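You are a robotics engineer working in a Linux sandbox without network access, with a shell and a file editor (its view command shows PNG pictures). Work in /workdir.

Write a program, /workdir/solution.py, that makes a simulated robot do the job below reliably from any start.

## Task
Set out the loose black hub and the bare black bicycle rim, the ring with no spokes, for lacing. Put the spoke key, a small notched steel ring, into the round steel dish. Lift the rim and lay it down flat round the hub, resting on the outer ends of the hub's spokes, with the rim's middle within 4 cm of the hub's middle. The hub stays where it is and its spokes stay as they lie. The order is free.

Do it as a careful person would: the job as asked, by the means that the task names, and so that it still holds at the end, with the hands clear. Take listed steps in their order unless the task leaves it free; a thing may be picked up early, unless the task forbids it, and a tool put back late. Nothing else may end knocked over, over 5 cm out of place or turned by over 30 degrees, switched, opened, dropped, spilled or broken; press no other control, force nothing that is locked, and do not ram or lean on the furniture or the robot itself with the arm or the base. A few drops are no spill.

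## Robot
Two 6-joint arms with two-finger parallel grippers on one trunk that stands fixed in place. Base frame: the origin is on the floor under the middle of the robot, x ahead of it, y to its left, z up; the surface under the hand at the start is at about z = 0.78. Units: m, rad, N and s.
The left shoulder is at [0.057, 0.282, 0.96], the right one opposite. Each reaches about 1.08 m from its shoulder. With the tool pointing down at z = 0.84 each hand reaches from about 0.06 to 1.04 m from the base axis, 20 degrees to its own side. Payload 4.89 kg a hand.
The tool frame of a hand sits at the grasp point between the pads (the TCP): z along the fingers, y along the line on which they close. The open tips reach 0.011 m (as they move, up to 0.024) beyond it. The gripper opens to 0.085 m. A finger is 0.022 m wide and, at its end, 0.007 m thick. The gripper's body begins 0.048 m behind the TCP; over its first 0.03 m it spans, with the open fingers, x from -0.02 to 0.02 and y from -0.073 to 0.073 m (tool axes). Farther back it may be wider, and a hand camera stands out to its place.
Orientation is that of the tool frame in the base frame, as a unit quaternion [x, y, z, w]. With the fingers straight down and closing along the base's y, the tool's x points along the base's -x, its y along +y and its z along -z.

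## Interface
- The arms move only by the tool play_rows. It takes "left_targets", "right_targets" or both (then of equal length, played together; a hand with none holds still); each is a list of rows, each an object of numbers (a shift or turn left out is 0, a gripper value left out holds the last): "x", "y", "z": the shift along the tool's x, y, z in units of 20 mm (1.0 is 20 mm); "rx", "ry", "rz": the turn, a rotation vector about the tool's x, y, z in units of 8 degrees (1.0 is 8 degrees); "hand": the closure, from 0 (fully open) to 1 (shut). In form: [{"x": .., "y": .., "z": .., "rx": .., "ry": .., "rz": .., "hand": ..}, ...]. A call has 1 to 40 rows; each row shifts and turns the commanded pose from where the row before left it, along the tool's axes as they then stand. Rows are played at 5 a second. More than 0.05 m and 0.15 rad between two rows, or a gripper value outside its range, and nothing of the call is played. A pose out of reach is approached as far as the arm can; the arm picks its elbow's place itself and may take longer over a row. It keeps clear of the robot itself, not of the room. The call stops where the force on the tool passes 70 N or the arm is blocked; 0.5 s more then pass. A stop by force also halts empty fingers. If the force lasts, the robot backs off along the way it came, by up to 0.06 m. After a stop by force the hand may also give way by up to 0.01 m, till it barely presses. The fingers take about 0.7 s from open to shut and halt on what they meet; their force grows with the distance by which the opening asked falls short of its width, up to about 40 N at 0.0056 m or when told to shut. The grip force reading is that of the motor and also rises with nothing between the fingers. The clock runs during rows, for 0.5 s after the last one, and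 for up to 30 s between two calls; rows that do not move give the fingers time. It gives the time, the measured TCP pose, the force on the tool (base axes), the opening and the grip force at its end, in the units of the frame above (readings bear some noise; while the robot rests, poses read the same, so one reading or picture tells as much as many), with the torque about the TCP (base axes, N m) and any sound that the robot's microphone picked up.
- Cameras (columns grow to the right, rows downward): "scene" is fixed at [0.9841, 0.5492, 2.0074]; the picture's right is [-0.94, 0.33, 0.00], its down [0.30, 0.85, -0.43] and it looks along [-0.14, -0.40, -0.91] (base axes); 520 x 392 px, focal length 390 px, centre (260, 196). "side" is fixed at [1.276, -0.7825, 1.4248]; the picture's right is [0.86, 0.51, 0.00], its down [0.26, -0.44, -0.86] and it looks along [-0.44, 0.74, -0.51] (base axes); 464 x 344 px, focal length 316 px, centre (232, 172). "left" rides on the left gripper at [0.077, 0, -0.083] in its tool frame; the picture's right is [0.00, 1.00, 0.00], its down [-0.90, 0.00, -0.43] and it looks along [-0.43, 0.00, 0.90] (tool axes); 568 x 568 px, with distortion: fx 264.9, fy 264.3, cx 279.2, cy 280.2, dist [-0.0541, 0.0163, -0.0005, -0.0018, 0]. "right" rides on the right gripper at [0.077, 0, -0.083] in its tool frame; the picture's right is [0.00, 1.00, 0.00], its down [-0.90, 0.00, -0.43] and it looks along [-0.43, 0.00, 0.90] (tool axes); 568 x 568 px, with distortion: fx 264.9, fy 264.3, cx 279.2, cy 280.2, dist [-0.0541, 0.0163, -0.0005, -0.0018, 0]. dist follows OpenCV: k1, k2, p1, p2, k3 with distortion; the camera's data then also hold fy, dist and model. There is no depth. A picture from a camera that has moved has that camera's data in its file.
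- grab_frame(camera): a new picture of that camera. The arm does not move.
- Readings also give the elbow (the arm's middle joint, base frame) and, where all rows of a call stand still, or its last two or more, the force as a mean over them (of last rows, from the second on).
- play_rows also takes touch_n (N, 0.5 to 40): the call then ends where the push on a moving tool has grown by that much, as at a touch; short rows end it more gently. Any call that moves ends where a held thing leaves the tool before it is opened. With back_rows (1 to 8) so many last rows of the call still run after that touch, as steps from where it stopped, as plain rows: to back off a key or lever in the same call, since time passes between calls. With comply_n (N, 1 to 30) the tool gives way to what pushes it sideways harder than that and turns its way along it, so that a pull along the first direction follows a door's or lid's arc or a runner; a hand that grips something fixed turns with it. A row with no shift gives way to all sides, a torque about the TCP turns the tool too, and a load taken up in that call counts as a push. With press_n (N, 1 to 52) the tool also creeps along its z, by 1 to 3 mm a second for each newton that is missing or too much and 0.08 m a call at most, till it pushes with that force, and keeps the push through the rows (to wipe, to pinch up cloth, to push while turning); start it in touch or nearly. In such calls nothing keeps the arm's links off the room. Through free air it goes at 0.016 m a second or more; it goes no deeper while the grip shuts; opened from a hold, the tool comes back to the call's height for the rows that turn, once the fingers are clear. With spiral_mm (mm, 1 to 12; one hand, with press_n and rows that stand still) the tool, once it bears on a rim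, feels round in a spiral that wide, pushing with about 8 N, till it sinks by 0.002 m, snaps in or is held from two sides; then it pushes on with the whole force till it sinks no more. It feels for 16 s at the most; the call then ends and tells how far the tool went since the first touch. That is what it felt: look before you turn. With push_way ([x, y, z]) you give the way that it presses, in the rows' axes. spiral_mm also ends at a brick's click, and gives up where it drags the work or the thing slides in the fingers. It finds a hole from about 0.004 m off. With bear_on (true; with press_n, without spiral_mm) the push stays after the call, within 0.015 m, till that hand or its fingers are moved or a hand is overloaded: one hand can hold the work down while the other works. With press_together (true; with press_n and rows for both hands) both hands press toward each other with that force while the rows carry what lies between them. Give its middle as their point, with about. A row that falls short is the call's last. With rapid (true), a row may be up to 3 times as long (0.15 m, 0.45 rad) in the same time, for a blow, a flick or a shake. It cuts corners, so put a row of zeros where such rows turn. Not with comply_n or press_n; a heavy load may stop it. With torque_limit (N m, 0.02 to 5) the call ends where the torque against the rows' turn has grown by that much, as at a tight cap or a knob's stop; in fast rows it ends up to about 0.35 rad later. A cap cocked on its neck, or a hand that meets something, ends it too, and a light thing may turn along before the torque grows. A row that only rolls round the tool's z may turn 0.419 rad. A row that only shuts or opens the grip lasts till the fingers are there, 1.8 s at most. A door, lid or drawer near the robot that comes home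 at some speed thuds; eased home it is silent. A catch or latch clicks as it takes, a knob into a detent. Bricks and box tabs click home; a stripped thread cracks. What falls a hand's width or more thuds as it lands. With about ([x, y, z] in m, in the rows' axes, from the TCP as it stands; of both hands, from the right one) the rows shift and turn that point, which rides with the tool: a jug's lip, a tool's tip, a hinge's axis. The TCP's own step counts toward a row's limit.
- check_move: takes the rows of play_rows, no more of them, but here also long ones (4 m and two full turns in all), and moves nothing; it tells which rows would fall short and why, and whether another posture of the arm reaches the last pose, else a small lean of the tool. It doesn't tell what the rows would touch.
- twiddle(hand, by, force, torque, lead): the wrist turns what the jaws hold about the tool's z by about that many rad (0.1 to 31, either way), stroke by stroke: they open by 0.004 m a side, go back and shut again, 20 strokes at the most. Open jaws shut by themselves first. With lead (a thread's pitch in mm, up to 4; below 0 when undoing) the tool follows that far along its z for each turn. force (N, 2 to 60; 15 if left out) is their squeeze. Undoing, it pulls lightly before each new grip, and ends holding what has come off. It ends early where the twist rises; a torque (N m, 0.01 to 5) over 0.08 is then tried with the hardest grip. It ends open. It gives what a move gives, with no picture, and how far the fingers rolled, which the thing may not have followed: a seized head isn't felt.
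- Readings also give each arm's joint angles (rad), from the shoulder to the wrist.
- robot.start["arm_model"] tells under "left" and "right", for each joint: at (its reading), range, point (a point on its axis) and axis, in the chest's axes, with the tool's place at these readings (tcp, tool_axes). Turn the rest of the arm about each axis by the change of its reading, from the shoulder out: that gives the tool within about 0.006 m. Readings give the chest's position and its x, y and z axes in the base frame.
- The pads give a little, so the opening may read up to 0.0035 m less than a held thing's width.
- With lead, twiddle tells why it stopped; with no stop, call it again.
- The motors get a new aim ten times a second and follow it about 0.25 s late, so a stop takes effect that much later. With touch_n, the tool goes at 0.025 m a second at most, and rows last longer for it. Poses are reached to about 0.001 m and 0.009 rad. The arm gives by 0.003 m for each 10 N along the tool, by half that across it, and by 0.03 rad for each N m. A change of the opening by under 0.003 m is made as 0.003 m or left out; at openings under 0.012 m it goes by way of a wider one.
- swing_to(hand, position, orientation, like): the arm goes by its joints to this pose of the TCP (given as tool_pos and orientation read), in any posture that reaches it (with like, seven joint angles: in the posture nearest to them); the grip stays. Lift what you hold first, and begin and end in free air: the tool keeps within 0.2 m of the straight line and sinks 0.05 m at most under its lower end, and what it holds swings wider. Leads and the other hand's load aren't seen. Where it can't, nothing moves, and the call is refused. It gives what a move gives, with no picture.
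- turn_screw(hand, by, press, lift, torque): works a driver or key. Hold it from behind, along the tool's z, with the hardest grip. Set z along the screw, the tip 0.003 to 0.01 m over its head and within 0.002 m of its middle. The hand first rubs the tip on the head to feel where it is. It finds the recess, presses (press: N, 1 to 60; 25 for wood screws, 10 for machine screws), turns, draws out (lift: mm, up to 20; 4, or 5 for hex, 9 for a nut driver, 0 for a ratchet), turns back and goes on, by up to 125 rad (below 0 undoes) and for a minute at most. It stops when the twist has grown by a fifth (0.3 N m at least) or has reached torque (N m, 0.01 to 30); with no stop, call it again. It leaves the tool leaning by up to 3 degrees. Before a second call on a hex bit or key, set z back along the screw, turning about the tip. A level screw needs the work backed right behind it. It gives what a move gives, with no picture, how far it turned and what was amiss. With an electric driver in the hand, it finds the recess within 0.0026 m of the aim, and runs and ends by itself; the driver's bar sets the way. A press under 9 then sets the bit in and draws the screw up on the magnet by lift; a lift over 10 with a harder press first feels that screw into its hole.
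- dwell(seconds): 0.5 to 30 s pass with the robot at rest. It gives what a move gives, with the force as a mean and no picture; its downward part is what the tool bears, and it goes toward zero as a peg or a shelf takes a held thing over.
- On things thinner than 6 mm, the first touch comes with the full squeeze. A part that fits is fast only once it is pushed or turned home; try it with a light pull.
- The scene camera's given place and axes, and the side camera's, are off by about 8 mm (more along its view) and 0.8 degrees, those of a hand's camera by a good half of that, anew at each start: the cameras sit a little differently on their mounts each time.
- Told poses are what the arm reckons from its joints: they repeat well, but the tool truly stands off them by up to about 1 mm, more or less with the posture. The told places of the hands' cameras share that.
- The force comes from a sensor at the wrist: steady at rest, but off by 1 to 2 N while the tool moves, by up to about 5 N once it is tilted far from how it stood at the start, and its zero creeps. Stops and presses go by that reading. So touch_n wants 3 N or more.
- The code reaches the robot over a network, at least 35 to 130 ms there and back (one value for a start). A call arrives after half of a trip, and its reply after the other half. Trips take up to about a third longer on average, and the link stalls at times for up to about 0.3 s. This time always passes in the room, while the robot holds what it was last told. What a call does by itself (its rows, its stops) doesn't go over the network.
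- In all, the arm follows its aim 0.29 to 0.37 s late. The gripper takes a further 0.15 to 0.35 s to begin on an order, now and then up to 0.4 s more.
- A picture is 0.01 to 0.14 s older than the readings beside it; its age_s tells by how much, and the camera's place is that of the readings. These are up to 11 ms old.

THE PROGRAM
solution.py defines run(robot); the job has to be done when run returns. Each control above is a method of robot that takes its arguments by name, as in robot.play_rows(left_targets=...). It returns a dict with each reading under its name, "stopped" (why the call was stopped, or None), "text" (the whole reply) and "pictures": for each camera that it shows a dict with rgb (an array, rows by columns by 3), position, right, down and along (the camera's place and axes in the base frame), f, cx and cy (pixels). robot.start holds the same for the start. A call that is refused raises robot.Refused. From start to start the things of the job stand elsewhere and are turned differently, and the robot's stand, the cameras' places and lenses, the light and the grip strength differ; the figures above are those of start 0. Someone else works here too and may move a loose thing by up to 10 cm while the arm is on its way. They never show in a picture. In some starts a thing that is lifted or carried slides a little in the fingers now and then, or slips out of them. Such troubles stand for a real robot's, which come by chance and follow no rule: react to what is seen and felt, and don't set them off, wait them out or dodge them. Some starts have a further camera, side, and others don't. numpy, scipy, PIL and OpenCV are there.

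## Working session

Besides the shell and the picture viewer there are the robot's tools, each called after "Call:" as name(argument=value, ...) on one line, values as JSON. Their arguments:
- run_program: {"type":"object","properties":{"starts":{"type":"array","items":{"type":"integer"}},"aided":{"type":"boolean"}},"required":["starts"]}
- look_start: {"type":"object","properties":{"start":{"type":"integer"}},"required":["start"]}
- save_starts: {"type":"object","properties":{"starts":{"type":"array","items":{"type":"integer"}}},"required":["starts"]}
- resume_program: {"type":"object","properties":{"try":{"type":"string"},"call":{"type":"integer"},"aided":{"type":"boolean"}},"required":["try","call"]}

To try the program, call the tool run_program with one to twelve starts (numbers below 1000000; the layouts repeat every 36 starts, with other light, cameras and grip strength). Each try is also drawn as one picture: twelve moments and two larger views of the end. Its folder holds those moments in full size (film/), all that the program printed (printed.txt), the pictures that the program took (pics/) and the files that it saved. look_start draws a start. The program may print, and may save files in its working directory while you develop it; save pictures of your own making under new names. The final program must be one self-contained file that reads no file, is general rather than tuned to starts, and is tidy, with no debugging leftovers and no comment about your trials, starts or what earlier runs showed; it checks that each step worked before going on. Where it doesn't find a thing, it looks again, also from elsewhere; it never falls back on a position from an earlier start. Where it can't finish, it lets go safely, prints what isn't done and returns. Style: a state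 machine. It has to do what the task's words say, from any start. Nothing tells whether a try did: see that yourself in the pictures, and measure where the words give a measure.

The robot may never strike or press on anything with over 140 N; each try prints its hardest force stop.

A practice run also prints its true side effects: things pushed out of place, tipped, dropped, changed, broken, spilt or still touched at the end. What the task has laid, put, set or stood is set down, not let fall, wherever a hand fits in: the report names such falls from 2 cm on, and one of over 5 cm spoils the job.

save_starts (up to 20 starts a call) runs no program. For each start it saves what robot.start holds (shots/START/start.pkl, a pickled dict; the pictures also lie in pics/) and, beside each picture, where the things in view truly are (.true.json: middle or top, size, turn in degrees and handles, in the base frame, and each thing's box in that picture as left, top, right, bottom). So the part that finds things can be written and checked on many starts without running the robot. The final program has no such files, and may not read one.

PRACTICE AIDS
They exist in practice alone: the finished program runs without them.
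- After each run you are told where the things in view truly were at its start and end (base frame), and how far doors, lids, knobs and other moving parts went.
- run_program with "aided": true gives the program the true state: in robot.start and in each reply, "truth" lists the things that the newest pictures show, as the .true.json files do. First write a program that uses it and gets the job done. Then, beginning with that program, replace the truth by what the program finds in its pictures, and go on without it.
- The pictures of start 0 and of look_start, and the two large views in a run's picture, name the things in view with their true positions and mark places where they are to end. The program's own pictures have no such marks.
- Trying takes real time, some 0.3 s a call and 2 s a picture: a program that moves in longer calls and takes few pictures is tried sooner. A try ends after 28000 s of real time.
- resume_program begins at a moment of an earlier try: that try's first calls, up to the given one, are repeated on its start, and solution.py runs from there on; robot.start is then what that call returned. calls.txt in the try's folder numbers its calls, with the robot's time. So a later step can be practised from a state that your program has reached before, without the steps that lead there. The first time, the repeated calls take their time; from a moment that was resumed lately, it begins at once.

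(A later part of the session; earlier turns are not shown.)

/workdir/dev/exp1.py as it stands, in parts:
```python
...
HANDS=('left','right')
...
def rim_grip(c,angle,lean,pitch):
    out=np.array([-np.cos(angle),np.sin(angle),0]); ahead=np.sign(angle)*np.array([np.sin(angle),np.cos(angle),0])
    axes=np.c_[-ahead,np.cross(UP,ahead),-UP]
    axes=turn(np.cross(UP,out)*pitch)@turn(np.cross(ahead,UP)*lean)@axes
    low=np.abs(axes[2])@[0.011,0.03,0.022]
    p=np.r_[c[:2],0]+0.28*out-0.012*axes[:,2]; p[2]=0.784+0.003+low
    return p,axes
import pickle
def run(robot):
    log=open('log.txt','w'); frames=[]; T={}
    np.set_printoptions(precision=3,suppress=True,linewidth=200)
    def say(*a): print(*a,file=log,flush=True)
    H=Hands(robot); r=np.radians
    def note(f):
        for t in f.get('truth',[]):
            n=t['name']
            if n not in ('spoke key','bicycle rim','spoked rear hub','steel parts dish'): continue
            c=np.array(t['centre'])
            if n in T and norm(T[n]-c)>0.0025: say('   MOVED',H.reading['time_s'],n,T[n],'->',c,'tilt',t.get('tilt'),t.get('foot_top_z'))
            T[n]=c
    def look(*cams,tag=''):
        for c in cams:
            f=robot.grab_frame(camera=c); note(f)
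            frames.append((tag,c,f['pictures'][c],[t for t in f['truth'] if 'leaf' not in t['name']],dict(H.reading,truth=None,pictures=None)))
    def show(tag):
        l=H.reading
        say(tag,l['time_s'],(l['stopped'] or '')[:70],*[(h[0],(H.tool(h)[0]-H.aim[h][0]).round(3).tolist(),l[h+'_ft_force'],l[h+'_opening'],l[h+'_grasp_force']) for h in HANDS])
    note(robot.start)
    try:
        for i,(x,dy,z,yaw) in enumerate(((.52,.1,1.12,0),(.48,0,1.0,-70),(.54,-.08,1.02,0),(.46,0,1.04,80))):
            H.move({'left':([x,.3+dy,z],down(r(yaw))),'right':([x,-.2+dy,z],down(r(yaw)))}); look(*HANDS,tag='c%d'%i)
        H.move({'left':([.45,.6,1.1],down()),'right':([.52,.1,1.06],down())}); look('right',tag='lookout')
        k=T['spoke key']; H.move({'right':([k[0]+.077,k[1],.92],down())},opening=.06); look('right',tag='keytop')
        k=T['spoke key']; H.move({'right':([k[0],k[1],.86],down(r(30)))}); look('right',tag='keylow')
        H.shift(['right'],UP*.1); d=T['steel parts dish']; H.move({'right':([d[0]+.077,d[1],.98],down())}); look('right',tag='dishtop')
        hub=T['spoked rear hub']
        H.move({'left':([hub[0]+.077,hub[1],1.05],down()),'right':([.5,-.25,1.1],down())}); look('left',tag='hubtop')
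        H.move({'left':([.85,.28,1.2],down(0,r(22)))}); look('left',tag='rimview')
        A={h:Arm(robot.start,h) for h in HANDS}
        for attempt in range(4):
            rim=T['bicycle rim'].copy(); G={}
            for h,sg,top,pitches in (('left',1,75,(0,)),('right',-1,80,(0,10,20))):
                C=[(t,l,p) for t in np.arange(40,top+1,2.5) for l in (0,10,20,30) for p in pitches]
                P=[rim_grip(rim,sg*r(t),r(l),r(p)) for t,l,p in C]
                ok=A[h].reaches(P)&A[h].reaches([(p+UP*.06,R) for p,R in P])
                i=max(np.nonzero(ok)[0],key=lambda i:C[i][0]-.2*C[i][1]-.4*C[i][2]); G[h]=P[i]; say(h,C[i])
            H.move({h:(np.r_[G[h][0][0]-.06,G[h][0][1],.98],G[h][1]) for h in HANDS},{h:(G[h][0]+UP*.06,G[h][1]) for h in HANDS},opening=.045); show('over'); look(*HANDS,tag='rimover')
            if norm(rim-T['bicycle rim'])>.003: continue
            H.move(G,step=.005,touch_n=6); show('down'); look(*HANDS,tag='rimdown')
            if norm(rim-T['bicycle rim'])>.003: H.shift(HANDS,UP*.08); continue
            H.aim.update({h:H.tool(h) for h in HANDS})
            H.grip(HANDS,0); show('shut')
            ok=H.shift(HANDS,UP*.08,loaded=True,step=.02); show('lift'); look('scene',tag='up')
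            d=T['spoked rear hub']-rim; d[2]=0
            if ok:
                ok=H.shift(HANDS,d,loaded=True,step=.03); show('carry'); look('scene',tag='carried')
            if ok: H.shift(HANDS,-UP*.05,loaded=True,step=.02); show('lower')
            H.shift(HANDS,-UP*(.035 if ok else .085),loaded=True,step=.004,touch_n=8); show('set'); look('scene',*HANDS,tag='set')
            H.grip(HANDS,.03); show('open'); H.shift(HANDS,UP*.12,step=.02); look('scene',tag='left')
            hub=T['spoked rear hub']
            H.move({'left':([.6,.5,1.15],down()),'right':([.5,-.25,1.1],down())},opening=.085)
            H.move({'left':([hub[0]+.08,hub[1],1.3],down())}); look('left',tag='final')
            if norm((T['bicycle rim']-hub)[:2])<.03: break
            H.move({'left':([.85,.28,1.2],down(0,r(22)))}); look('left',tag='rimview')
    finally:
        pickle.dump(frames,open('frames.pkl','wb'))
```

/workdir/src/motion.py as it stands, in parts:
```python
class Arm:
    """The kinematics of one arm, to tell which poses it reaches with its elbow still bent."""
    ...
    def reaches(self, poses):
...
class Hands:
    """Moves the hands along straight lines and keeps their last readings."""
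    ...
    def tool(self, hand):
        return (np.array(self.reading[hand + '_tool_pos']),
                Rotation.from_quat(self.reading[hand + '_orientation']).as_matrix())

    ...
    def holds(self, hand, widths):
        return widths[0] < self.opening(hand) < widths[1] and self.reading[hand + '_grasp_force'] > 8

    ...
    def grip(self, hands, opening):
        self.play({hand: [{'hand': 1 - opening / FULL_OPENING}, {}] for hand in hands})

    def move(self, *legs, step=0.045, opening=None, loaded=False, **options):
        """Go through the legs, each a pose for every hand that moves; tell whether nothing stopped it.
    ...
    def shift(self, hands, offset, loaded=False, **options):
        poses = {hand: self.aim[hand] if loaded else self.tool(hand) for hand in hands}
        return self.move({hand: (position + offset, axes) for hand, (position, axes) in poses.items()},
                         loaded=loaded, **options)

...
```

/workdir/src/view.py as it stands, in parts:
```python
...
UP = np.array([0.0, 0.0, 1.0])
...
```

Call:
run_program(starts=[2,5,13,0,25,7], aided=true)

```text
start 2: the program ran to its end; ended at 111 s after 90 calls; force stops 0; side effects: none; picture: runs/008_start2/film.png
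truly, at the start (base frame, m): spoke key middle [0.432, 0.125, 0.784], turned -32.0 degrees; steel parts dish middle [0.428, -0.28, 0.801], turned -98.0 degrees; bicycle rim middle [1.046, 0.196, 0.799], turned -87.0 degrees; spoked rear hub middle [0.637, 0.24, 0.812], turned -90.0 degrees; reflector bag middle [0.632, -0.264, 0.811], turned -90.0 degrees; spoke middle [0.559, 0.117, 0.808], turned to -102.4 degrees (shut -132.0, open 132.0); green parts bag middle [0.837, -0.23, 0.811], turned -90.0 degrees; spoke middle [0.546, 0.372, 0.805], turned to 61.4 degrees (shut -132.0, open 132.0); spoke middle [0.569, 0.099, 0.805], turned to -60.9 degrees (shut -132.0, open 132.0); bolt bag middle [0.875, -0.272, 0.835], turned -90.0 degrees; spoke middle [0.622, 0.101, 0.809], turned to -80.5 degrees (shut -132.0, open 132.0); spoke middle [0.561, 0.387, 0.798], turned to 17.8 degrees (shut -132.0, open 132.0); spoke middle [0.579, 0.087, 0.798], turned to -17.8 degrees (shut -132.0, open 132.0); spoke middle [0.622, 0.379, 0.809], turned to 80.2 degrees (shut -132.0, open 132.0); wrapped seat post middle [0.833, -0.311, 0.796], turned -90.0 degrees; spoke middle [0.618, 0.088, 0.804], turned to -38.4 degrees (shut -132.0, open 132.0)
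truly, at the end (base frame, m): spoke key middle [0.432, 0.125, 0.784], turned -32.0 degrees; steel parts dish middle [0.428, -0.28, 0.801], turned -98.0 degrees; bicycle rim middle [0.593, 0.253, 0.802], turned -94.0 degrees; spoked rear hub middle [0.597, 0.247, 0.81], turned -96.0 degrees; reflector bag middle [0.632, -0.264, 0.811], turned -90.0 degrees; rear axle nut middle [0.37, -0.44, 0.784], turned -90.0 degrees; front axle nut middle [0.38, -0.475, 0.784], turned -90.0 degrees; spanner middle [0.43, -0.55, 0.784], turned -8.0 degrees
truly, parts that move: spoke turns from -132 (shut) to 132 (open) degrees: -102.4 at the start, -102.4 to -102.4 on the way, -102.4 at the end; spoke turns from -132 (shut) to 132 (open) degrees: 61.4 at the start, 61.4 to 61.4 on the way, 61.4 at the end; spoke turns from -132 (shut) to 132 (open) degrees: -60.9 at the start, -60.9 to -60.9 on the way, -60.9 at the end; spoke turns from -132 (shut) to 132 (open) degrees: -80.5 at the start, -80.5 to -80.5 on the way, -80.5 at the end; spoke turns from -132 (shut) to 132 (open) degrees: 17.8 at the start, 17.8 to 17.8 on the way, 17.8 at the end; spoke turns from -132 (shut) to 132 (open) degrees: -17.8 at the start, -17.8 to -17.8 on the way, -17.8 at the end; spoke turns from -132 (shut) to 132 (open) degrees: 80.2 at the start, 80.2 to 80.2 on the way, 80.2 at the end; spoke turns from -132 (shut) to 132 (open) degrees: -38.4 at the start, -38.4 to -38.4 on the way, -38.4 at the end

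start 5: the program ran to its end; ended at 129 s after 110 calls; force stops 0; side effects: none; picture: runs/008_start5/film.png
truly, at the start (base frame, m): spoke key middle [0.407, 0.118, 0.784], turned 162.0 degrees; steel parts dish middle [0.384, -0.154, 0.801], turned -43.0 degrees; bicycle rim middle [0.996, 0.246, 0.799], turned -87.0 degrees; spoked rear hub middle [0.587, 0.29, 0.812], turned -90.0 degrees; spoke middle [0.572, 0.429, 0.809], turned to 80.2 degrees (shut -132.0, open 132.0); reflector bag middle [0.583, -0.214, 0.811], turned -90.0 degrees; spoke middle [0.603, 0.433, 0.808], turned to 69.9 degrees (shut -132.0, open 132.0); spoke middle [0.569, 0.442, 0.804], turned to 38.1 degrees (shut -132.0, open 132.0); spoke middle [0.496, 0.422, 0.805], turned to 61.4 degrees (shut -132.0, open 132.0); spoke middle [0.607, 0.444, 0.802], turned to 27.3 degrees (shut -132.0, open 132.0); spoke middle [0.511, 0.438, 0.798], turned to 17.8 degrees (shut -132.0, open 132.0); spoke middle [0.566, 0.446, 0.796], turned to -5.2 degrees (shut -132.0, open 132.0); spoke middle [0.564, 0.438, 0.79], turned to -48.1 degrees (shut -132.0, open 132.0); spoke middle [0.531, 0.441, 0.791], turned to -25.9 degrees (shut -132.0, open 132.0); spoke middle [0.61, 0.445, 0.794], turned to -16.0 degrees (shut -132.0, open 132.0); spoke middle [0.561, 0.424, 0.787], turned to -89.2 degrees (shut -132.0, open 132.0)
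truly, at the end (base frame, m): spoke key middle [0.407, 0.118, 0.784], turned 162.0 degrees; steel parts dish middle [0.384, -0.154, 0.801], turned -43.0 degrees; bicycle rim middle [0.588, 0.29, 0.802], turned -84.0 degrees; spoked rear hub middle [0.587, 0.29, 0.813], turned -90.0 degrees; reflector bag middle [0.583, -0.214, 0.811], turned -90.0 degrees; rear axle nut middle [0.32, -0.39, 0.784], turned -90.0 degrees; front axle nut middle [0.33, -0.425, 0.784], turned -90.0 degrees; black wrapped seat post middle [0.74, -0.382, 0.798], turned -90.0 degrees; black wrapped seat post middle [0.754, -0.357, 0.798], turned -90.0 degrees; wrapped seat post middle [0.783, -0.26, 0.796], turned -90.0 degrees; spanner middle [0.38, -0.5, 0.784], turned -8.0 degrees; bolt bag middle [0.825, -0.222, 0.835], turned -90.0 degrees; green parts bag middle [0.787, -0.18, 0.811], turned -90.0 degrees
truly, parts that move: spoke turns from -132 (shut) to 132 (open) degrees: 80.2 at the start, 80.2 to 80.2 on the way, 80.2 at the end; spoke turns from -132 (shut) to 132 (open) degrees: 69.9 at the start, 69.9 to 69.9 on the way, 69.9 at the end; spoke turns from -132 (shut) to 132 (open) degrees: 38.1 at the start, 38.1 to 38.1 on the way, 38.1 at the end; spoke turns from -132 (shut) to 132 (open) degrees: 61.4 at the start, 61.4 to 61.4 on the way, 61.4 at the end; spoke turns from -132 (shut) to 132 (open) degrees: 27.3 at the start, 27.3 to 27.3 on the way, 27.3 at the end; spoke turns from -132 (shut) to 132 (open) degrees: 17.8 at the start, 17.7 to 17.8 on the way, 17.7 at the end; spoke turns from -132 (shut) to 132 (open) degrees: -5.2 at the start, -5.2 to -5.2 on the way, -5.2 at the end; spoke turns from -132 (shut) to 132 (open) degrees: -48.1 at the start, -48.1 to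 -48.1 on the way, -48.1 at the end

start 13: the program ran to its end; ended at 57 s after 47 calls; force stops 0; side effects: none; picture: runs/008_start13/film.png
truly, at the start (base frame, m): spoke key middle [0.376, 0.138, 0.784], turned 34.0 degrees; steel parts dish middle [0.422, -0.195, 0.801], turned -123.0 degrees; bicycle rim middle [1.096, 0.296, 0.799], turned -87.0 degrees; spoked rear hub middle [0.687, 0.34, 0.812], turned -90.0 degrees; spoke middle [0.596, 0.472, 0.805], turned to 61.4 degrees (shut -132.0, open 132.0); spoke middle [0.611, 0.488, 0.798], turned to 17.8 degrees (shut -132.0, open 132.0); spoke middle [0.672, 0.479, 0.809], turned to 80.2 degrees (shut -132.0, open 132.0); spoke middle [0.631, 0.491, 0.791], turned to -25.9 degrees (shut -132.0, open 132.0); spoke middle [0.669, 0.492, 0.804], turned to 38.1 degrees (shut -132.0, open 132.0); spoke middle [0.651, 0.482, 0.788], turned to -68.9 degrees (shut -132.0, open 132.0); spoke middle [0.666, 0.496, 0.796], turned to -5.2 degrees (shut -132.0, open 132.0); spoke middle [0.661, 0.474, 0.787], turned to -89.2 degrees (shut -132.0, open 132.0); spoke middle [0.664, 0.488, 0.79], turned to -48.1 degrees (shut -132.0, open 132.0); spoke middle [0.703, 0.483, 0.808], turned to 69.9 degrees (shut -132.0, open 132.0); spoke middle [0.707, 0.494, 0.802], turned to 27.3 degrees (shut -132.0, open 132.0); spoke middle [0.71, 0.495, 0.794], turned to -16.0 degrees (shut -132.0, open 132.0)
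truly, at the end (base frame, m): spoke key middle [0.376, 0.138, 0.784], turned 34.0 degrees; steel parts dish middle [0.422, -0.195, 0.801], turned -123.0 degrees; bicycle rim middle [0.687, 0.34, 0.802], turned -87.0 degrees; spoked rear hub middle [0.687, 0.34, 0.813], turned -90.0 degrees; rear axle nut middle [0.42, -0.34, 0.784], turned -90.0 degrees; front axle nut middle [0.43, -0.375, 0.784], turned -90.0 degrees; reflector bag middle [0.683, -0.164, 0.811], turned -90.0 degrees; spanner middle [0.48, -0.45, 0.784], turned -8.0 degrees; sponge middle [0.42, -0.57, 0.796]
truly, parts that move: spoke turns from -132 (shut) to 132 (open) degrees: 61.4 at the start, 61.4 to 61.4 on the way, 61.4 at the end; spoke turns from -132 (shut) to 132 (open) degrees: 17.8 at the start, 17.7 to 17.8 on the way, 17.7 at the end; spoke turns from -132 (shut) to 132 (open) degrees: 80.2 at the start, 80.2 to 80.2 on the way, 80.2 at the end; spoke turns from -132 (shut) to 132 (open) degrees: -25.9 at the start, -25.9 to -25.9 on the way, -25.9 at the end; spoke turns from -132 (shut) to 132 (open) degrees: 38.1 at the start, 38.1 to 38.1 on the way, 38.1 at the end; spoke turns from -132 (shut) to 132 (open) degrees: -68.9 at the start, -69 to -68.9 on the way, -69 at the end; spoke turns from -132 (shut) to 132 (open) degrees: -5.2 at the start, -5.2 to -5.2 on the way, -5.2 at the end; spoke turns from -132 (shut) to 132 (open) degrees: -89.2 at the start, -89.2 to -89.2 on the way, -89.2 at the end

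start 0: the program ran to its end; ended at 55 s after 47 calls; force stops 0; side effects: none; picture: runs/008_start0/film.png
truly, at the start (base frame, m): spoke key middle [0.447, 0.053, 0.784], turned 73.0 degrees; steel parts dish middle [0.46, -0.168, 0.801], turned 55.0 degrees; bicycle rim middle [1.096, 0.246, 0.799], turned -87.0 degrees; spoked rear hub middle [0.687, 0.29, 0.812], turned -90.0 degrees; spoke middle [0.609, 0.167, 0.808], turned to -102.4 degrees (shut -132.0, open 132.0); spoke middle [0.619, 0.149, 0.805], turned to -60.9 degrees (shut -132.0, open 132.0); spoke middle [0.596, 0.422, 0.805], turned to 61.4 degrees (shut -132.0, open 132.0); spoke middle [0.629, 0.137, 0.798], turned to -17.8 degrees (shut -132.0, open 132.0); spoke middle [0.672, 0.151, 0.809], turned to -80.5 degrees (shut -132.0, open 132.0); spoke middle [0.611, 0.437, 0.798], turned to 17.8 degrees (shut -132.0, open 132.0); spoke middle [0.64, 0.138, 0.791], turned to 25.7 degrees (shut -132.0, open 132.0); spoke middle [0.668, 0.138, 0.804], turned to -38.4 degrees (shut -132.0, open 132.0); spoke middle [0.652, 0.148, 0.788], turned to 68.6 degrees (shut -132.0, open 132.0); spoke middle [0.672, 0.429, 0.809], turned to 80.2 degrees (shut -132.0, open 132.0); spoke middle [0.664, 0.134, 0.796], turned to 4.9 degrees (shut -132.0, open 132.0); spoke middle [0.661, 0.142, 0.79], turned to 47.8 degrees (shut -132.0, open 132.0)
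truly, at the end (base frame, m): spoke key middle [0.447, 0.053, 0.784], turned 73.0 degrees; steel parts dish middle [0.46, -0.168, 0.801], turned 55.0 degrees; bicycle rim middle [0.687, 0.289, 0.802], turned -87.0 degrees; spoked rear hub middle [0.687, 0.29, 0.813], turned -90.0 degrees; reflector bag middle [0.682, -0.214, 0.811], turned -90.0 degrees; rear axle nut middle [0.42, -0.39, 0.784], turned -90.0 degrees; front axle nut middle [0.43, -0.425, 0.784], turned -90.0 degrees; spanner middle [0.48, -0.5, 0.784], turned -8.0 degrees
truly, parts that move: spoke turns from -132 (shut) to 132 (open) degrees: -102.4 at the start, -102.4 to -102.4 on the way, -102.4 at the end; spoke turns from -132 (shut) to 132 (open) degrees: -60.9 at the start, -60.9 to -60.9 on the way, -60.9 at the end; spoke turns from -132 (shut) to 132 (open) degrees: 61.4 at the start, 61.4 to 61.4 on the way, 61.4 at the end; spoke turns from -132 (shut) to 132 (open) degrees: -17.8 at the start, -17.8 to -17.8 on the way, -17.8 at the end; spoke turns from -132 (shut) to 132 (open) degrees: -80.5 at the start, -80.5 to -80.5 on the way, -80.5 at the end; spoke turns from -132 (shut) to 132 (open) degrees: 17.8 at the start, 17.8 to 18.1 on the way, 18 at the end; spoke turns from -132 (shut) to 132 (open) degrees: 25.7 at the start, 25.6 to 25.7 on the way, 25.6 at the end; spoke turns from -132 (shut) to 132 (open) degrees: -38.4 at the start, -38.4 to -38.4 on the way, -38.4 at the end

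start 25: the program ran to its end; ended at 54 s after 47 calls; force stops 0; side effects: none; picture: runs/008_start25/film.png
truly, at the start (base frame, m): spoke key middle [0.387, 0.099, 0.784], turned -137.0 degrees; steel parts dish middle [0.424, -0.036, 0.801], turned 177.0 degrees; bicycle rim middle [1.046, 0.246, 0.799], turned -87.0 degrees; spoked rear hub middle [0.637, 0.29, 0.812], turned -90.0 degrees; reflector bag middle [0.632, -0.214, 0.811], turned -90.0 degrees; spoke middle [0.546, 0.422, 0.805], turned to 61.4 degrees (shut -132.0, open 132.0); spoke middle [0.622, 0.429, 0.809], turned to 80.2 degrees (shut -132.0, open 132.0); spoke middle [0.561, 0.437, 0.798], turned to 17.8 degrees (shut -132.0, open 132.0); spoke middle [0.619, 0.442, 0.804], turned to 38.1 degrees (shut -132.0, open 132.0); spoke middle [0.653, 0.433, 0.808], turned to 69.9 degrees (shut -132.0, open 132.0); spoke middle [0.616, 0.445, 0.796], turned to -5.2 degrees (shut -132.0, open 132.0); spoke middle [0.582, 0.441, 0.791], turned to -25.9 degrees (shut -132.0, open 132.0); spoke middle [0.657, 0.444, 0.802], turned to 27.3 degrees (shut -132.0, open 132.0); spoke middle [0.614, 0.438, 0.79], turned to -48.1 degrees (shut -132.0, open 132.0); spoke middle [0.601, 0.431, 0.788], turned to -68.9 degrees (shut -132.0, open 132.0); spoke middle [0.611, 0.424, 0.787], turned to -89.2 degrees (shut -132.0, open 132.0)
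truly, at the end (base frame, m): spoke key middle [0.387, 0.099, 0.784], turned -137.0 degrees; steel parts dish middle [0.424, -0.036, 0.801], turned 177.0 degrees; bicycle rim middle [0.637, 0.289, 0.802], turned -87.0 degrees; spoked rear hub middle [0.637, 0.29, 0.813], turned -90.0 degrees; reflector bag middle [0.632, -0.214, 0.811], turned -90.0 degrees; rear axle nut middle [0.37, -0.39, 0.784], turned -90.0 degrees; front axle nut middle [0.38, -0.425, 0.784], turned -90.0 degrees; spanner middle [0.43, -0.5, 0.784], turned -8.0 degrees; black wrapped seat post middle [0.79, -0.382, 0.798], turned -90.0 degrees; black wrapped seat post middle [0.804, -0.357, 0.798], turned -90.0 degrees
truly, parts that move: spoke turns from -132 (shut) to 132 (open) degrees: 61.4 at the start, 61.4 to 61.4 on the way, 61.4 at the end; spoke turns from -132 (shut) to 132 (open) degrees: 80.2 at the start, 80.2 to 80.2 on the way, 80.2 at the end; spoke turns from -132 (shut) to 132 (open) degrees: 17.8 at the start, 17.8 to 18.1 on the way, 18.1 at the end; spoke turns from -132 (shut) to 132 (open) degrees: 38.1 at the start, 38.1 to 38.1 on the way, 38.1 at the end; spoke turns from -132 (shut) to 132 (open) degrees: 69.9 at the start, 69.9 to 69.9 on the way, 69.9 at the end; spoke turns from -132 (shut) to 132 (open) degrees: -5.2 at the start, -5.2 to -5.2 on the way, -5.2 at the end; spoke turns from -132 (shut) to 132 (open) degrees: -25.9 at the start, -25.9 to -25.6 on the way, -25.6 at the end; spoke turns from -132 (shut) to 132 (open) degrees: 27.3 at the start, 27.3 to 27.3 on the way, 27.3 at the end

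start 7: the program ran to its end; ended at 74 s after 68 calls; force stops 0; side effects: none; picture: runs/008_start7/film.png
truly, at the start (base frame, m): spoke key middle [0.439, 0.137, 0.784], turned 62.0 degrees; steel parts dish middle [0.323, -0.084, 0.801], turned -66.0 degrees; bicycle rim middle [0.996, 0.246, 0.799], turned -87.0 degrees; spoked rear hub middle [0.587, 0.29, 0.812], turned -90.0 degrees; spoke middle [0.496, 0.422, 0.805], turned to 61.4 degrees (shut -132.0, open 132.0); spoke middle [0.511, 0.438, 0.798], turned to 17.8 degrees (shut -132.0, open 132.0); spoke middle [0.572, 0.429, 0.809], turned to 80.2 degrees (shut -132.0, open 132.0); spoke middle [0.532, 0.441, 0.791], turned to -25.9 degrees (shut -132.0, open 132.0); spoke middle [0.569, 0.442, 0.804], turned to 38.1 degrees (shut -132.0, open 132.0); spoke middle [0.566, 0.445, 0.796], turned to -5.2 degrees (shut -132.0, open 132.0); spoke middle [0.551, 0.431, 0.788], turned to -68.9 degrees (shut -132.0, open 132.0); spoke middle [0.564, 0.438, 0.79], turned to -48.1 degrees (shut -132.0, open 132.0); spoke middle [0.561, 0.424, 0.787], turned to -89.2 degrees (shut -132.0, open 132.0); spoke middle [0.603, 0.433, 0.808], turned to 69.9 degrees (shut -132.0, open 132.0); spoke middle [0.607, 0.444, 0.802], turned to 27.3 degrees (shut -132.0, open 132.0); spoke middle [0.61, 0.445, 0.794], turned to -16.0 degrees (shut -132.0, open 132.0)
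truly, at the end (base frame, m): spoke key middle [0.439, 0.137, 0.784], turned 62.0 degrees; steel parts dish middle [0.323, -0.084, 0.801], turned -66.0 degrees; bicycle rim middle [0.586, 0.289, 0.802], turned -85.0 degrees; spoked rear hub middle [0.587, 0.29, 0.813], turned -90.0 degrees; reflector bag middle [0.582, -0.214, 0.811], turned -90.0 degrees; rear axle nut middle [0.32, -0.39, 0.784], turned -90.0 degrees; front axle nut middle [0.33, -0.425, 0.784], turned -90.0 degrees; black wrapped seat post middle [0.74, -0.382, 0.798], turned -90.0 degrees; black wrapped seat post middle [0.754, -0.357, 0.798], turned -90.0 degrees; wrapped seat post middle [0.783, -0.261, 0.796], turned -90.0 degrees; spanner middle [0.38, -0.5, 0.784], turned -8.0 degrees; bolt bag middle [0.825, -0.222, 0.835], turned -90.0 degrees; green parts bag middle [0.787, -0.18, 0.811], turned -90.0 degrees
truly, parts that move: spoke turns from -132 (shut) to 132 (open) degrees: 61.4 at the start, 61.4 to 61.4 on the way, 61.4 at the end; spoke turns from -132 (shut) to 132 (open) degrees: 17.8 at the start, 17.8 to 17.8 on the way, 17.8 at the end; spoke turns from -132 (shut) to 132 (open) degrees: 80.2 at the start, 80.2 to 80.2 on the way, 80.2 at the end; spoke turns from -132 (shut) to 132 (open) degrees: -25.9 at the start, -25.9 to -25.8 on the way, -25.9 at the end; spoke turns from -132 (shut) to 132 (open) degrees: 38.1 at the start, 38.1 to 38.1 on the way, 38.1 at the end; spoke turns from -132 (shut) to 132 (open) degrees: -5.2 at the start, -5.2 to -5.2 on the way, -5.2 at the end; spoke turns from -132 (shut) to 132 (open) degrees: -68.9 at the start, -68.9 to -68.9 on the way, -68.9 at the end; spoke turns from -132 (shut) to 132 (open) degrees: -48.1 at the start,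 -48.1 to -48.1 on the way, -48.1 at the end
```

```bash
cd /workdir && for s in 2 5 7; do echo == $s; cut -c1-230 runs/008_start$s/log.txt | grep -v "^over\|^open"; done; for s in 13 0 25; do echo == $s; grep "^left\|^right\|MOVED\|^down\|^lift\|^shut" runs/008_start$s/log.txt | cut -c1-200; done
```

```text
== 2
left (np.float64(75.0), 10, 0)
right (np.float64(80.0), 30, 0)
down 34.4  ('l', [0.0, 0.001, -0.001], [0.1, 0.6, 0.7], 0.0451, 0.0) ('r', [-0.0, 0.0, -0.001], [0.5, 0.9, 1.3], 0.0451, 0.0)
shut 36.4  ('l', [0.0, -0.0, 0.001], [0.9, 0.0, 2.9], 0.0137, 22.9) ('r', [0.0, -0.001, 0.0], [1.0, -0.9, 1.1], 0.0139, 22.6)
lift 37.7 stopped in row 4 (right hand): the held thing left the tool; the comma ('l', [0.0, 0.0, 0.0], [0.1, -1.0, -5.2], 0.0161, 22.9) ('r', [0.0, 0.0, 0.0], [0.5, 1.1, 0.6], 0.0, 18.3)
   MOVED 37.7 bicycle rim [1.046 0.196 0.799] -> [1.047 0.199 0.838] tilt 8 [0.78, 0.895]
set 41.5 stopped in row 16 (right hand): the force on the tool changed by as mu ('l', [0.0, 0.0, 0.0], [0.8, -0.7, -4.9], 0.0132, 22.4) ('r', [0.0, 0.0, 0.0], [0.8, 0.7, 2.1], 0.0, 18.2)
   MOVED 41.5 bicycle rim [1.047 0.199 0.838] -> [1.048 0.198 0.811] tilt 2 [0.783, 0.838]
   MOVED 45.3 bicycle rim [1.048 0.198 0.811] -> [1.048 0.199 0.799] tilt 0 [0.784, 0.814]
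left (np.float64(75.0), 10, 0)
right (np.float64(80.0), 30, 0)
down 62.7  ('l', [0.0, -0.001, -0.001], [0.8, -0.2, 0.6], 0.0449, 0.0) ('r', [-0.0, 0.001, -0.0], [0.3, 0.9, 1.1], 0.0451, 0.0)
shut 65.2  ('l', [0.0, 0.001, 0.0], [0.9, 2.3, 1.2], 0.0132, 23.0) ('r', [0.0, -0.001, -0.0], [1.6, -1.0, 1.2], 0.0139, 22.8)
lift 66.7  ('l', [0.0, 0.001, -0.002], [-0.6, 3.1, -3.0], 0.0132, 23.4) ('r', [0.0, -0.002, -0.001], [1.3, -1.8, -2.9], 0.0139, 22.9)
   MOVED 66.7 bicycle rim [1.048 0.199 0.799] -> [1.044 0.198 0.853] tilt 11 [0.775, 0.931]
carry 69.5 stopped in row 8 (left hand): the held thing left the tool; the comman ('l', [0.0, 0.0, 0.0], [0.1, 0.1, 0.6], 0.0, 16.7) ('r', [0.0, 0.0, 0.0], [1.1, 1.0, -2.4], 0.0149, 22.5)
   MOVED 69.5 bicycle rim [1.044 0.198 0.853] -> [0.852 0.208 0.836] tilt 7 [0.773, 0.899]
   MOVED 69.5 spoked rear hub [0.637 0.24  0.813] -> [0.597 0.248 0.81 ] tilt 94 [0.776, 0.844]
set 73.1 stopped in row 15 (right hand): the force on the tool changed by as mu ('l', [0.0, 0.0, 0.0], [0.2, 0.6, 0.8], 0.0, 16.8) ('r', [0.0, 0.0, 0.0], [1.3, -1.2, 2.4], 0.0149, 23.2)
   MOVED 73.1 bicycle rim [0.852 0.208 0.836] -> [0.852 0.211 0.822] tilt 5 [0.78, 0.864]
   MOVED 77.0 bicycle rim [0.852 0.211 0.822] -> [0.863 0.2   0.819] tilt 4 [0.782, 0.855]
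left (np.float64(75.0), 0, 0)
right (np.float64(80.0), 0, 0)
down 91.9  ('l', [-0.001, 0.0, 0.0], [0.4, 0.2, 0.5], 0.0449, 0.0) ('r', [0.0, -0.0, 0.0], [-0.1, 0.1, 0.7], 0.0451, 0.0)
shut 93.7  ('l', [-0.0, 0.001, 0.0], [0.0, 2.4, 0.5], 0.0132, 22.4) ('r', [0.0, -0.001, 0.0], [-0.2, -2.8, 1.0], 0.0127, 22.7)
lift 95.1  ('l', [0.001, 0.001, -0.001], [0.8, 5.6, -5.0], 0.0149, 20.1) ('r', [0.001, -0.001, -0.001], [-0.5, -5.2, 0.3], 0.0137, 21.9)
   MOVED 95.1 bicycle rim [0.863 0.2   0.819] -> [0.859 0.201 0.87 ] tilt 13 [0.774, 0.965]
carry 97.8 stopped in row 10 (left hand): the held thing left the tool; the comma ('l', [0.0, 0.0, 0.0], [0.3, 0.1, -0.2], 0.0, 15.4) ('r', [0.0, 0.0, 0.0], [0.0, -0.6, 0.1], 0.0, 16.2)
   MOVED 97.8 bicycle rim [0.859 0.201 0.87 ] -> [0.593 0.253 0.802] tilt 1 [0.78, 0.823]
set 101.4 stopped in row 15 (right hand): the force on the tool changed by as mu ('l', [0.0, 0.0, 0.0], [0.2, 0.0, 0.5], 0.0, 15.5) ('r', [0.0, 0.0, 0.0], [-0.3, -0.5, 2.3], 0.0, 15.9)
== 5
left (np.float64(75.0), 0, 0)
right (np.float64(80.0), 20, 0)
down 31.4  ('l', [-0.0, 0.0, 0.0], [0.8, 0.3, 0.7], 0.0452, 0.0) ('r', [-0.0, 0.0, 0.0], [1.2, 0.6, 0.3], 0.0452, 0.0)
shut 33.3  ('l', [0.0, -0.001, 0.001], [1.9, -2.3, 1.4], 0.014, 40.9) ('r', [0.0, 0.0, 0.0], [-0.8, 2.1, 0.0], 0.014, 41.0)
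lift 34.9 stopped in row 4 (right hand): the held thing left the tool; the comma ('l', [0.0, 0.0, 0.0], [1.1, -0.1, -0.4], 0.0, 33.3) ('r', [0.0, 0.0, 0.0], [1.2, 0.7, -0.2], 0.0, 32.2)
   MOVED 34.9 bicycle rim [0.996 0.246 0.799] -> [0.997 0.249 0.799] tilt 0 [0.784, 0.814]
set 38.8 stopped in row 16 (left hand): the force on the tool changed by as muc ('l', [0.0, 0.0, 0.0], [0.9, -0.7, 0.4], 0.0, 31.1) ('r', [0.0, 0.0, 0.0], [1.0, 0.8, 0.7], 0.0, 31.2)
left (np.float64(75.0), 0, 0)
right (np.float64(80.0), 20, 0)
down 57.5  ('l', [0.0, 0.0, 0.0], [0.5, -0.6, 0.8], 0.0452, 0.1) ('r', [-0.0, -0.0, -0.0], [1.0, 1.1, 0.1], 0.0452, 0.1)
shut 59.4  ('l', [0.0, -0.001, 0.0], [0.9, -2.7, 1.3], 0.0136, 41.5) ('r', [-0.0, 0.0, 0.0], [0.0, 2.7, 1.5], 0.014, 40.9)
lift 61.7 stopped in row 4 (right hand): the held thing left the tool; the comma ('l', [0.0, 0.0, 0.0], [0.3, -0.4, -5.9], 0.0159, 41.0) ('r', [0.0, 0.0, 0.0], [1.5, 1.2, -0.1], 0.0, 33.0)
   MOVED 61.7 bicycle rim [0.997 0.249 0.799] -> [1.002 0.255 0.839] tilt 8 [0.778, 0.9]
set 65.6 stopped in row 17 (right hand): the force on the tool changed by as mu ('l', [0.0, 0.0, 0.0], [0.9, 0.4, -4.7], 0.014, 41.1) ('r', [0.0, 0.0, 0.0], [0.5, 0.7, 1.8], 0.0, 33.2)
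   MOVED 65.6 bicycle rim [1.002 0.255 0.839] -> [1.003 0.254 0.811] tilt 2 [0.784, 0.838]
   MOVED 69.8 bicycle rim [1.003 0.254 0.811] -> [1.002 0.254 0.799] tilt 0 [0.784, 0.814]
left (np.float64(75.0), 0, 0)
right (np.float64(80.0), 30, 0)
down 84.4  ('l', [-0.0, 0.0, 0.001], [1.0, -0.6, 0.4], 0.0452, 0.1) ('r', [0.0, -0.0, 0.0], [1.7, 0.1, -0.1], 0.0452, 0.1)
shut 86.3  ('l', [0.0, -0.0, -0.0], [2.7, -2.1, 1.8], 0.0132, 41.0) ('r', [-0.0, 0.0, -0.0], [-0.3, 1.7, 0.3], 0.014, 40.5)
lift 87.9 stopped in row 4 (left hand): the held thing left the tool; the comman ('l', [0.0, 0.0, 0.0], [1.1, -0.7, 0.4], 0.0, 30.1) ('r', [0.0, 0.0, 0.0], [2.0, 0.6, -6.6], 0.0164, 40.7)
   MOVED 87.9 bicycle rim [1.002 0.254 0.799] -> [0.994 0.252 0.839] tilt 8 [0.772, 0.906]
set 91.8 stopped in row 16 (left hand): the force on the tool changed by as muc ('l', [0.0, 0.0, 0.0], [0.3, -0.6, 2.4], 0.0, 30.2) ('r', [0.0, 0.0, 0.0], [1.2, 0.6, -4.3], 0.0136, 40.9)
   MOVED 91.8 bicycle rim [0.994 0.252 0.839] -> [0.994 0.253 0.812] tilt 3 [0.782, 0.841]
   MOVED 95.6 bicycle rim [0.994 0.253 0.812] -> [0.994 0.253 0.799] tilt 0 [0.784, 0.814]
left (np.float64(75.0), 0, 0)
right (np.float64(80.0), 20, 0)
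down 109.4  ('l', [-0.0, -0.0, -0.001], [0.6, -0.6, 0.0], 0.0452, 0.1) ('r', [0.001, -0.0, -0.0], [1.3, 0.8, -0.4], 0.0452, 0.0)
shut 111.3  ('l', [0.0, -0.0, 0.0], [0.9, -1.2, 0.6], 0.0136, 40.9) ('r', [0.0, -0.0, 0.0], [-0.6, -0.6, 0.8], 0.014, 41.0)
lift 112.8  ('l', [-0.001, -0.0, -0.001], [1.4, -0.6, -5.0], 0.0136, 41.0) ('r', [-0.001, 0.0, 0.0], [0.5, 1.0, -3.2], 0.014, 41.5)
   MOVED 112.8 bicycle rim [0.994 0.253 0.799] -> [0.993 0.254 0.878] tilt 1 [0.86, 0.896]
carry 116.6  ('l', [-0.0, -0.001, 0.0], [1.8, -0.4, -4.1], 0.0128, 40.8) ('r', [-0.001, -0.001, -0.001], [0.5, 1.2, -4.2], 0.014, 40.9)
   MOVED 116.6 bicycle rim [0.993 0.254 0.878] -> [0.586 0.289 0.867] tilt 7 [0.817, 0.917]
lower 118.0  ('l', [0.0, -0.001, 0.002], [1.8, -0.8, -1.7], 0.0128, 40.8) ('r', [-0.001, -0.001, 0.0], [0.8, 0.5, -1.9], 0.014, 40.6)
set 120.2 stopped in row 8 (right hand): the force on the tool changed by as muc ('l', [0.0, 0.0, 0.0], [2.1, 1.2, -2.3], 0.0128, 41.0) ('r', [0.0, 0.0, 0.0], [1.1, -0.3, -0.7], 0.014, 40.3)
   MOVED 120.2 bicycle rim [0.586 0.289 0.867] -> [0.588 0.29  0.802] tilt 1 [0.784, 0.821]
== 7
left (np.float64(75.0), 0, 0)
right (np.float64(80.0), 20, 0)
down 31.8  ('l', [0.001, 0.0, 0.001], [-0.1, -0.2, 0.2], 0.0451, 0.0) ('r', [0.0, -0.0, 0.001], [0.0, 2.9, -0.9], 0.0451, 0.0)
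shut 33.6  ('l', [0.0, 0.0, -0.0], [1.2, 0.7, 0.7], 0.0135, 22.7) ('r', [0.001, -0.001, 0.0], [1.8, 0.9, 0.5], 0.014, 22.3)
lift 35.8 stopped in row 4 (left hand): the held thing left the tool; the comman ('l', [0.0, 0.0, 0.0], [0.1, 0.2, 0.0], 0.0, 18.7) ('r', [0.0, 0.0, 0.0], [-0.8, 2.8, -5.0], 0.0135, 22.5)
   MOVED 35.8 bicycle rim [0.996 0.246 0.799] -> [0.99  0.244 0.836] tilt 8 [0.777, 0.895]
set 36.9 stopped in row 1 (left hand): the held thing left the tool; the comman ('l', [0.0, 0.0, 0.0], [0.0, 0.1, 0.2], 0.0, 18.8) ('r', [0.0, 0.0, 0.0], [-0.7, 1.4, -4.8], 0.0135, 23.0)
   MOVED 40.4 bicycle rim [0.99  0.245 0.834] -> [0.99  0.242 0.799] tilt 0 [0.784, 0.814]
left (np.float64(75.0), 0, 0)
right (np.float64(80.0), 20, 0)
down 54.8  ('l', [-0.001, 0.001, 0.001], [0.2, 0.1, 0.2], 0.0448, 0.1) ('r', [-0.0, -0.0, -0.001], [0.1, 2.6, -1.1], 0.0451, 0.1)
shut 56.6  ('l', [0.0, -0.0, -0.0], [0.2, 0.0, 0.3], 0.0127, 22.6) ('r', [-0.0, 0.0, 0.001], [-2.3, 2.0, 1.0], 0.014, 22.8)
lift 58.2  ('l', [-0.0, -0.001, 0.0], [-0.7, -1.0, -3.7], 0.0127, 22.8) ('r', [-0.001, -0.0, -0.0], [0.6, 4.2, -5.1], 0.014, 23.1)
   MOVED 58.2 bicycle rim [0.99  0.242 0.799] -> [0.99  0.242 0.878] tilt 1 [0.86, 0.896]
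carry 61.7  ('l', [0.0, -0.002, 0.0], [-0.2, -0.8, -3.8], 0.0127, 23.0) ('r', [-0.001, -0.001, 0.0], [1.1, 3.0, -5.0], 0.014, 22.9)
   MOVED 61.7 bicycle rim [0.99  0.242 0.878] -> [0.587 0.289 0.877] tilt 2 [0.849, 0.904]
lower 63.0  ('l', [0.0, -0.002, 0.002], [-1.0, 0.4, -0.6], 0.0124, 22.5) ('r', [-0.001, -0.001, 0.001], [0.5, 2.7, -4.8], 0.014, 22.7)
set 65.4 stopped in row 9 (left hand): the force on the tool changed by as much ('l', [0.0, 0.0, 0.0], [0.2, 0.5, -1.0], 0.0127, 22.6) ('r', [0.0, 0.0, 0.0], [0.4, 3.0, -3.6], 0.014, 23.3)
   MOVED 65.4 bicycle rim [0.587 0.289 0.877] -> [0.587 0.289 0.803] tilt 1 [0.785, 0.82]
== 13
left (np.float64(75.0), 20, 0)
right (np.float64(67.5), 30, 20)
down 34.6  ('l', [-0.0, 0.0, -0.0], [-0.1, -0.2, 1.0], 0.0451, 0.1) ('r', [0.0, 0.0, -0.001], [0.1, 0.8, -0.2], 0.0451, 0.0)
shut 37.5  ('l', [-0.0, -0.0, 0.0], [-0.3, -0.9, 1.1], 0.0136, 30.9) ('r', [0.001, -0.0, -0.001], [1.1, 1.2, 0.0], 0.0131, 31.2)
lift 39.0  ('l', [-0.001, -0.0, -0.002], [-0.6, -1.7, -4.0], 0.0136, 30.4) ('r', [0.0, 0.0, -0.001], [1.4, 2.4, -4.3], 0.0136, 30.6)
   MOVED 39.0 bicycle rim [1.096 0.296 0.799] -> [1.095 0.297 0.876] tilt 2 [0.852, 0.9]
   MOVED 42.7 bicycle rim [1.095 0.297 0.876] -> [0.685 0.339 0.869] tilt 6 [0.82, 0.917]
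   MOVED 46.7 bicycle rim [0.685 0.339 0.869] -> [0.687 0.34  0.802] tilt 1 [0.785, 0.82]
== 0
left (np.float64(75.0), 20, 0)
right (np.float64(75.0), 30, 20)
down 34.7  ('l', [-0.0, -0.0, -0.001], [-0.6, -0.3, -0.1], 0.0452, 0.0) ('r', [-0.001, -0.0, -0.001], [-1.0, 1.1, -0.6], 0.0452, 0.0)
shut 36.6  ('l', [0.0, -0.0, 0.0], [-0.5, -0.5, -0.3], 0.0137, 40.1) ('r', [0.0, 0.0, 0.0], [0.1, 3.0, 0.5], 0.0127, 39.5)
lift 38.4  ('l', [-0.001, -0.0, -0.0], [-2.6, -1.8, -5.4], 0.0137, 40.0) ('r', [-0.001, 0.0, -0.001], [0.8, 2.6, -3.6], 0.0127, 39.9)
   MOVED 38.4 bicycle rim [1.096 0.246 0.799] -> [1.095 0.245 0.877] tilt 1 [0.859, 0.896]
   MOVED 42.0 bicycle rim [1.095 0.245 0.877] -> [0.686 0.289 0.878] tilt 1 [0.855, 0.902]
   MOVED 46.0 bicycle rim [0.686 0.289 0.878] -> [0.687 0.289 0.802] tilt 1 [0.784, 0.821]
== 25
left (np.float64(75.0), 10, 0)
right (np.float64(77.5), 30, 0)
down 33.7  ('l', [-0.0, -0.0, -0.001], [0.0, 0.4, -0.4], 0.0452, 0.0) ('r', [0.001, 0.001, -0.0], [0.9, 0.2, 0.8], 0.0452, 0.1)
shut 35.8  ('l', [-0.0, 0.0, 0.001], [0.6, 1.3, 0.5], 0.0136, 45.0) ('r', [0.0, -0.0, 0.0], [0.4, -2.2, 0.2], 0.014, 45.3)
lift 37.4  ('l', [-0.0, 0.0, -0.001], [-0.3, 0.9, -4.0], 0.0136, 45.1) ('r', [-0.0, -0.001, -0.0], [1.7, -0.2, -3.7], 0.014, 45.6)
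   MOVED 37.4 bicycle rim [1.046 0.246 0.799] -> [1.046 0.245 0.878] tilt 1 [0.86, 0.896]
   MOVED 41.1 bicycle rim [1.046 0.245 0.878] -> [0.634 0.287 0.861] tilt 11 [0.792, 0.93]
   MOVED 44.9 bicycle rim [0.634 0.287 0.861] -> [0.637 0.289 0.803] tilt 1 [0.785, 0.82]
```

```bash
cd /workdir
python3 - <<'EOF'
s=open('/workdir/dev/exp1.py').read()
s=s[:s.index('import pickle')]+'''
def run(robot):
    log=open('log.txt','w'); T={}; Y={}
    np.set_printoptions(precision=3,suppress=True,linewidth=200)
    def say(*a): print(*a,file=log,flush=True)
    H=Hands(robot); r=np.radians
    def note(f):
        got=set()
        for t in f.get('truth',[]):
            n=t['name']
            if n in ('spoke key','bicycle rim','spoked rear hub','steel parts dish'): T[n]=np.array(t['centre']); Y[n]=(t.get('yaw'),t.get('tilt')); got.add(n)
        return got
    def look():
        got=set()
        for c in ('scene','left','right'):
            got|=note(robot.grab_frame(camera=c))
            if {'bicycle rim','spoked rear hub'}<=got: return
        say('  (not all seen)',got)
    note(robot.start); look()
    home=T['bicycle rim'].copy(); A={h:Arm(robot.start,h) for h in HANDS}; tohub=True; n=0
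    sets=[(.08,.05),(.13,.2),(.12,.08)]
    for attempt in range(27):
        Hh,v=sets[attempt%3]
        rim=T['bicycle rim'].copy(); hub0=T['spoked rear hub'].copy(); y0=Y['spoked rear hub'][0]; G={}
        for h,sg,top,pitches in (('left',1,75,(0,)),('right',-1,80,(0,10,20))):
            C=[(t,l,p) for t in np.arange(40,top+1,2.5) for l in (0,10,20,30) for p in pitches]
            P=[rim_grip(rim,sg*r(t),r(l),r(p)) for t,l,p in C]; P=[(p+UP*(rim[2]-.799),R) for p,R in P]
            ok=A[h].reaches(P)&A[h].reaches([(p+UP*.06,R) for p,R in P])
            if not tohub:
                d=home-rim; ok&=A[h].reaches([(p+d+UP*.1,R) for p,R in P])
            i=max(np.nonzero(ok)[0],key=lambda i:C[i][0]-.2*C[i][1]-.4*C[i][2]); G[h]=P[i]
        H.move({h:(G[h][0]+UP*.09,G[h][1]) for h in HANDS},opening=.045)
        H.move({h:(G[h][0]+UP*.01,G[h][1]) for h in HANDS},step=.02); H.move(G,step=.005,touch_n=6)
        H.aim.update({h:H.tool(h) for h in HANDS}); H.grip(HANDS,0); base={h:H.aim[h] for h in HANDS}
        d=(T['spoked rear hub'] if tohub else home)-rim; d[2]=0; up=UP*(Hh-(rim[2]-.799)); t0=H.reading['time_s']
        stage='lift'; ok=H.shift(HANDS,up,loaded=True,step=.025)
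        held=lambda:[h for h in HANDS if H.holds(h,(.008,.025))]
        if ok and len(held())==2: stage='carry'; ok=H.shift(HANDS,d,loaded=True,step=v*.2)
        if ok and len(held())==2: stage='lower'; ok=H.shift(HANDS,-UP*(Hh-.03),loaded=True,step=.02)
        if ok and len(held())==2: stage='done'
        hs=held(); st=(H.reading['stopped'] or '')[:18]; t1=H.reading['time_s']; moved=norm((H.tool('left')[0]-base['left'][0])[:2])
        empty=[h for h in HANDS if h not in hs]
        if empty: H.grip(empty,.03)
        for k in range(3):
            if not held(): break
            H.shift(held(),-UP*.14,loaded=True,step=.005,touch_n=8)
            if 'force' in (H.reading['stopped'] or ''): break
        H.grip(HANDS,.035); H.shift(HANDS,UP*.09,step=.03); look()
        hub=T['spoked rear hub']
        say(attempt,'tohub' if tohub else 'home ',(Hh,v),stage,st,'held',hs,'dt %.1f moved %.2f'%(t1-t0,moved),'rim-hub',(rim-hub0)[:2],'->',(T['bicycle rim']-hub)[:2],'tilt',Y['bicycle rim'][1],'HUB mm',((hub-hub0)[:2]*1e3).round(),Y['spoked rear hub'][0]-y0)
        if norm((T['bicycle rim']-(hub if tohub else home))[:2])<.03: tohub=not tohub
'''
open('/workdir/dev/exp2.py','w').write(s)
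EOF
cat src/view.py src/motion.py dev/exp2.py > solution.py
```

```text
(no output)
```

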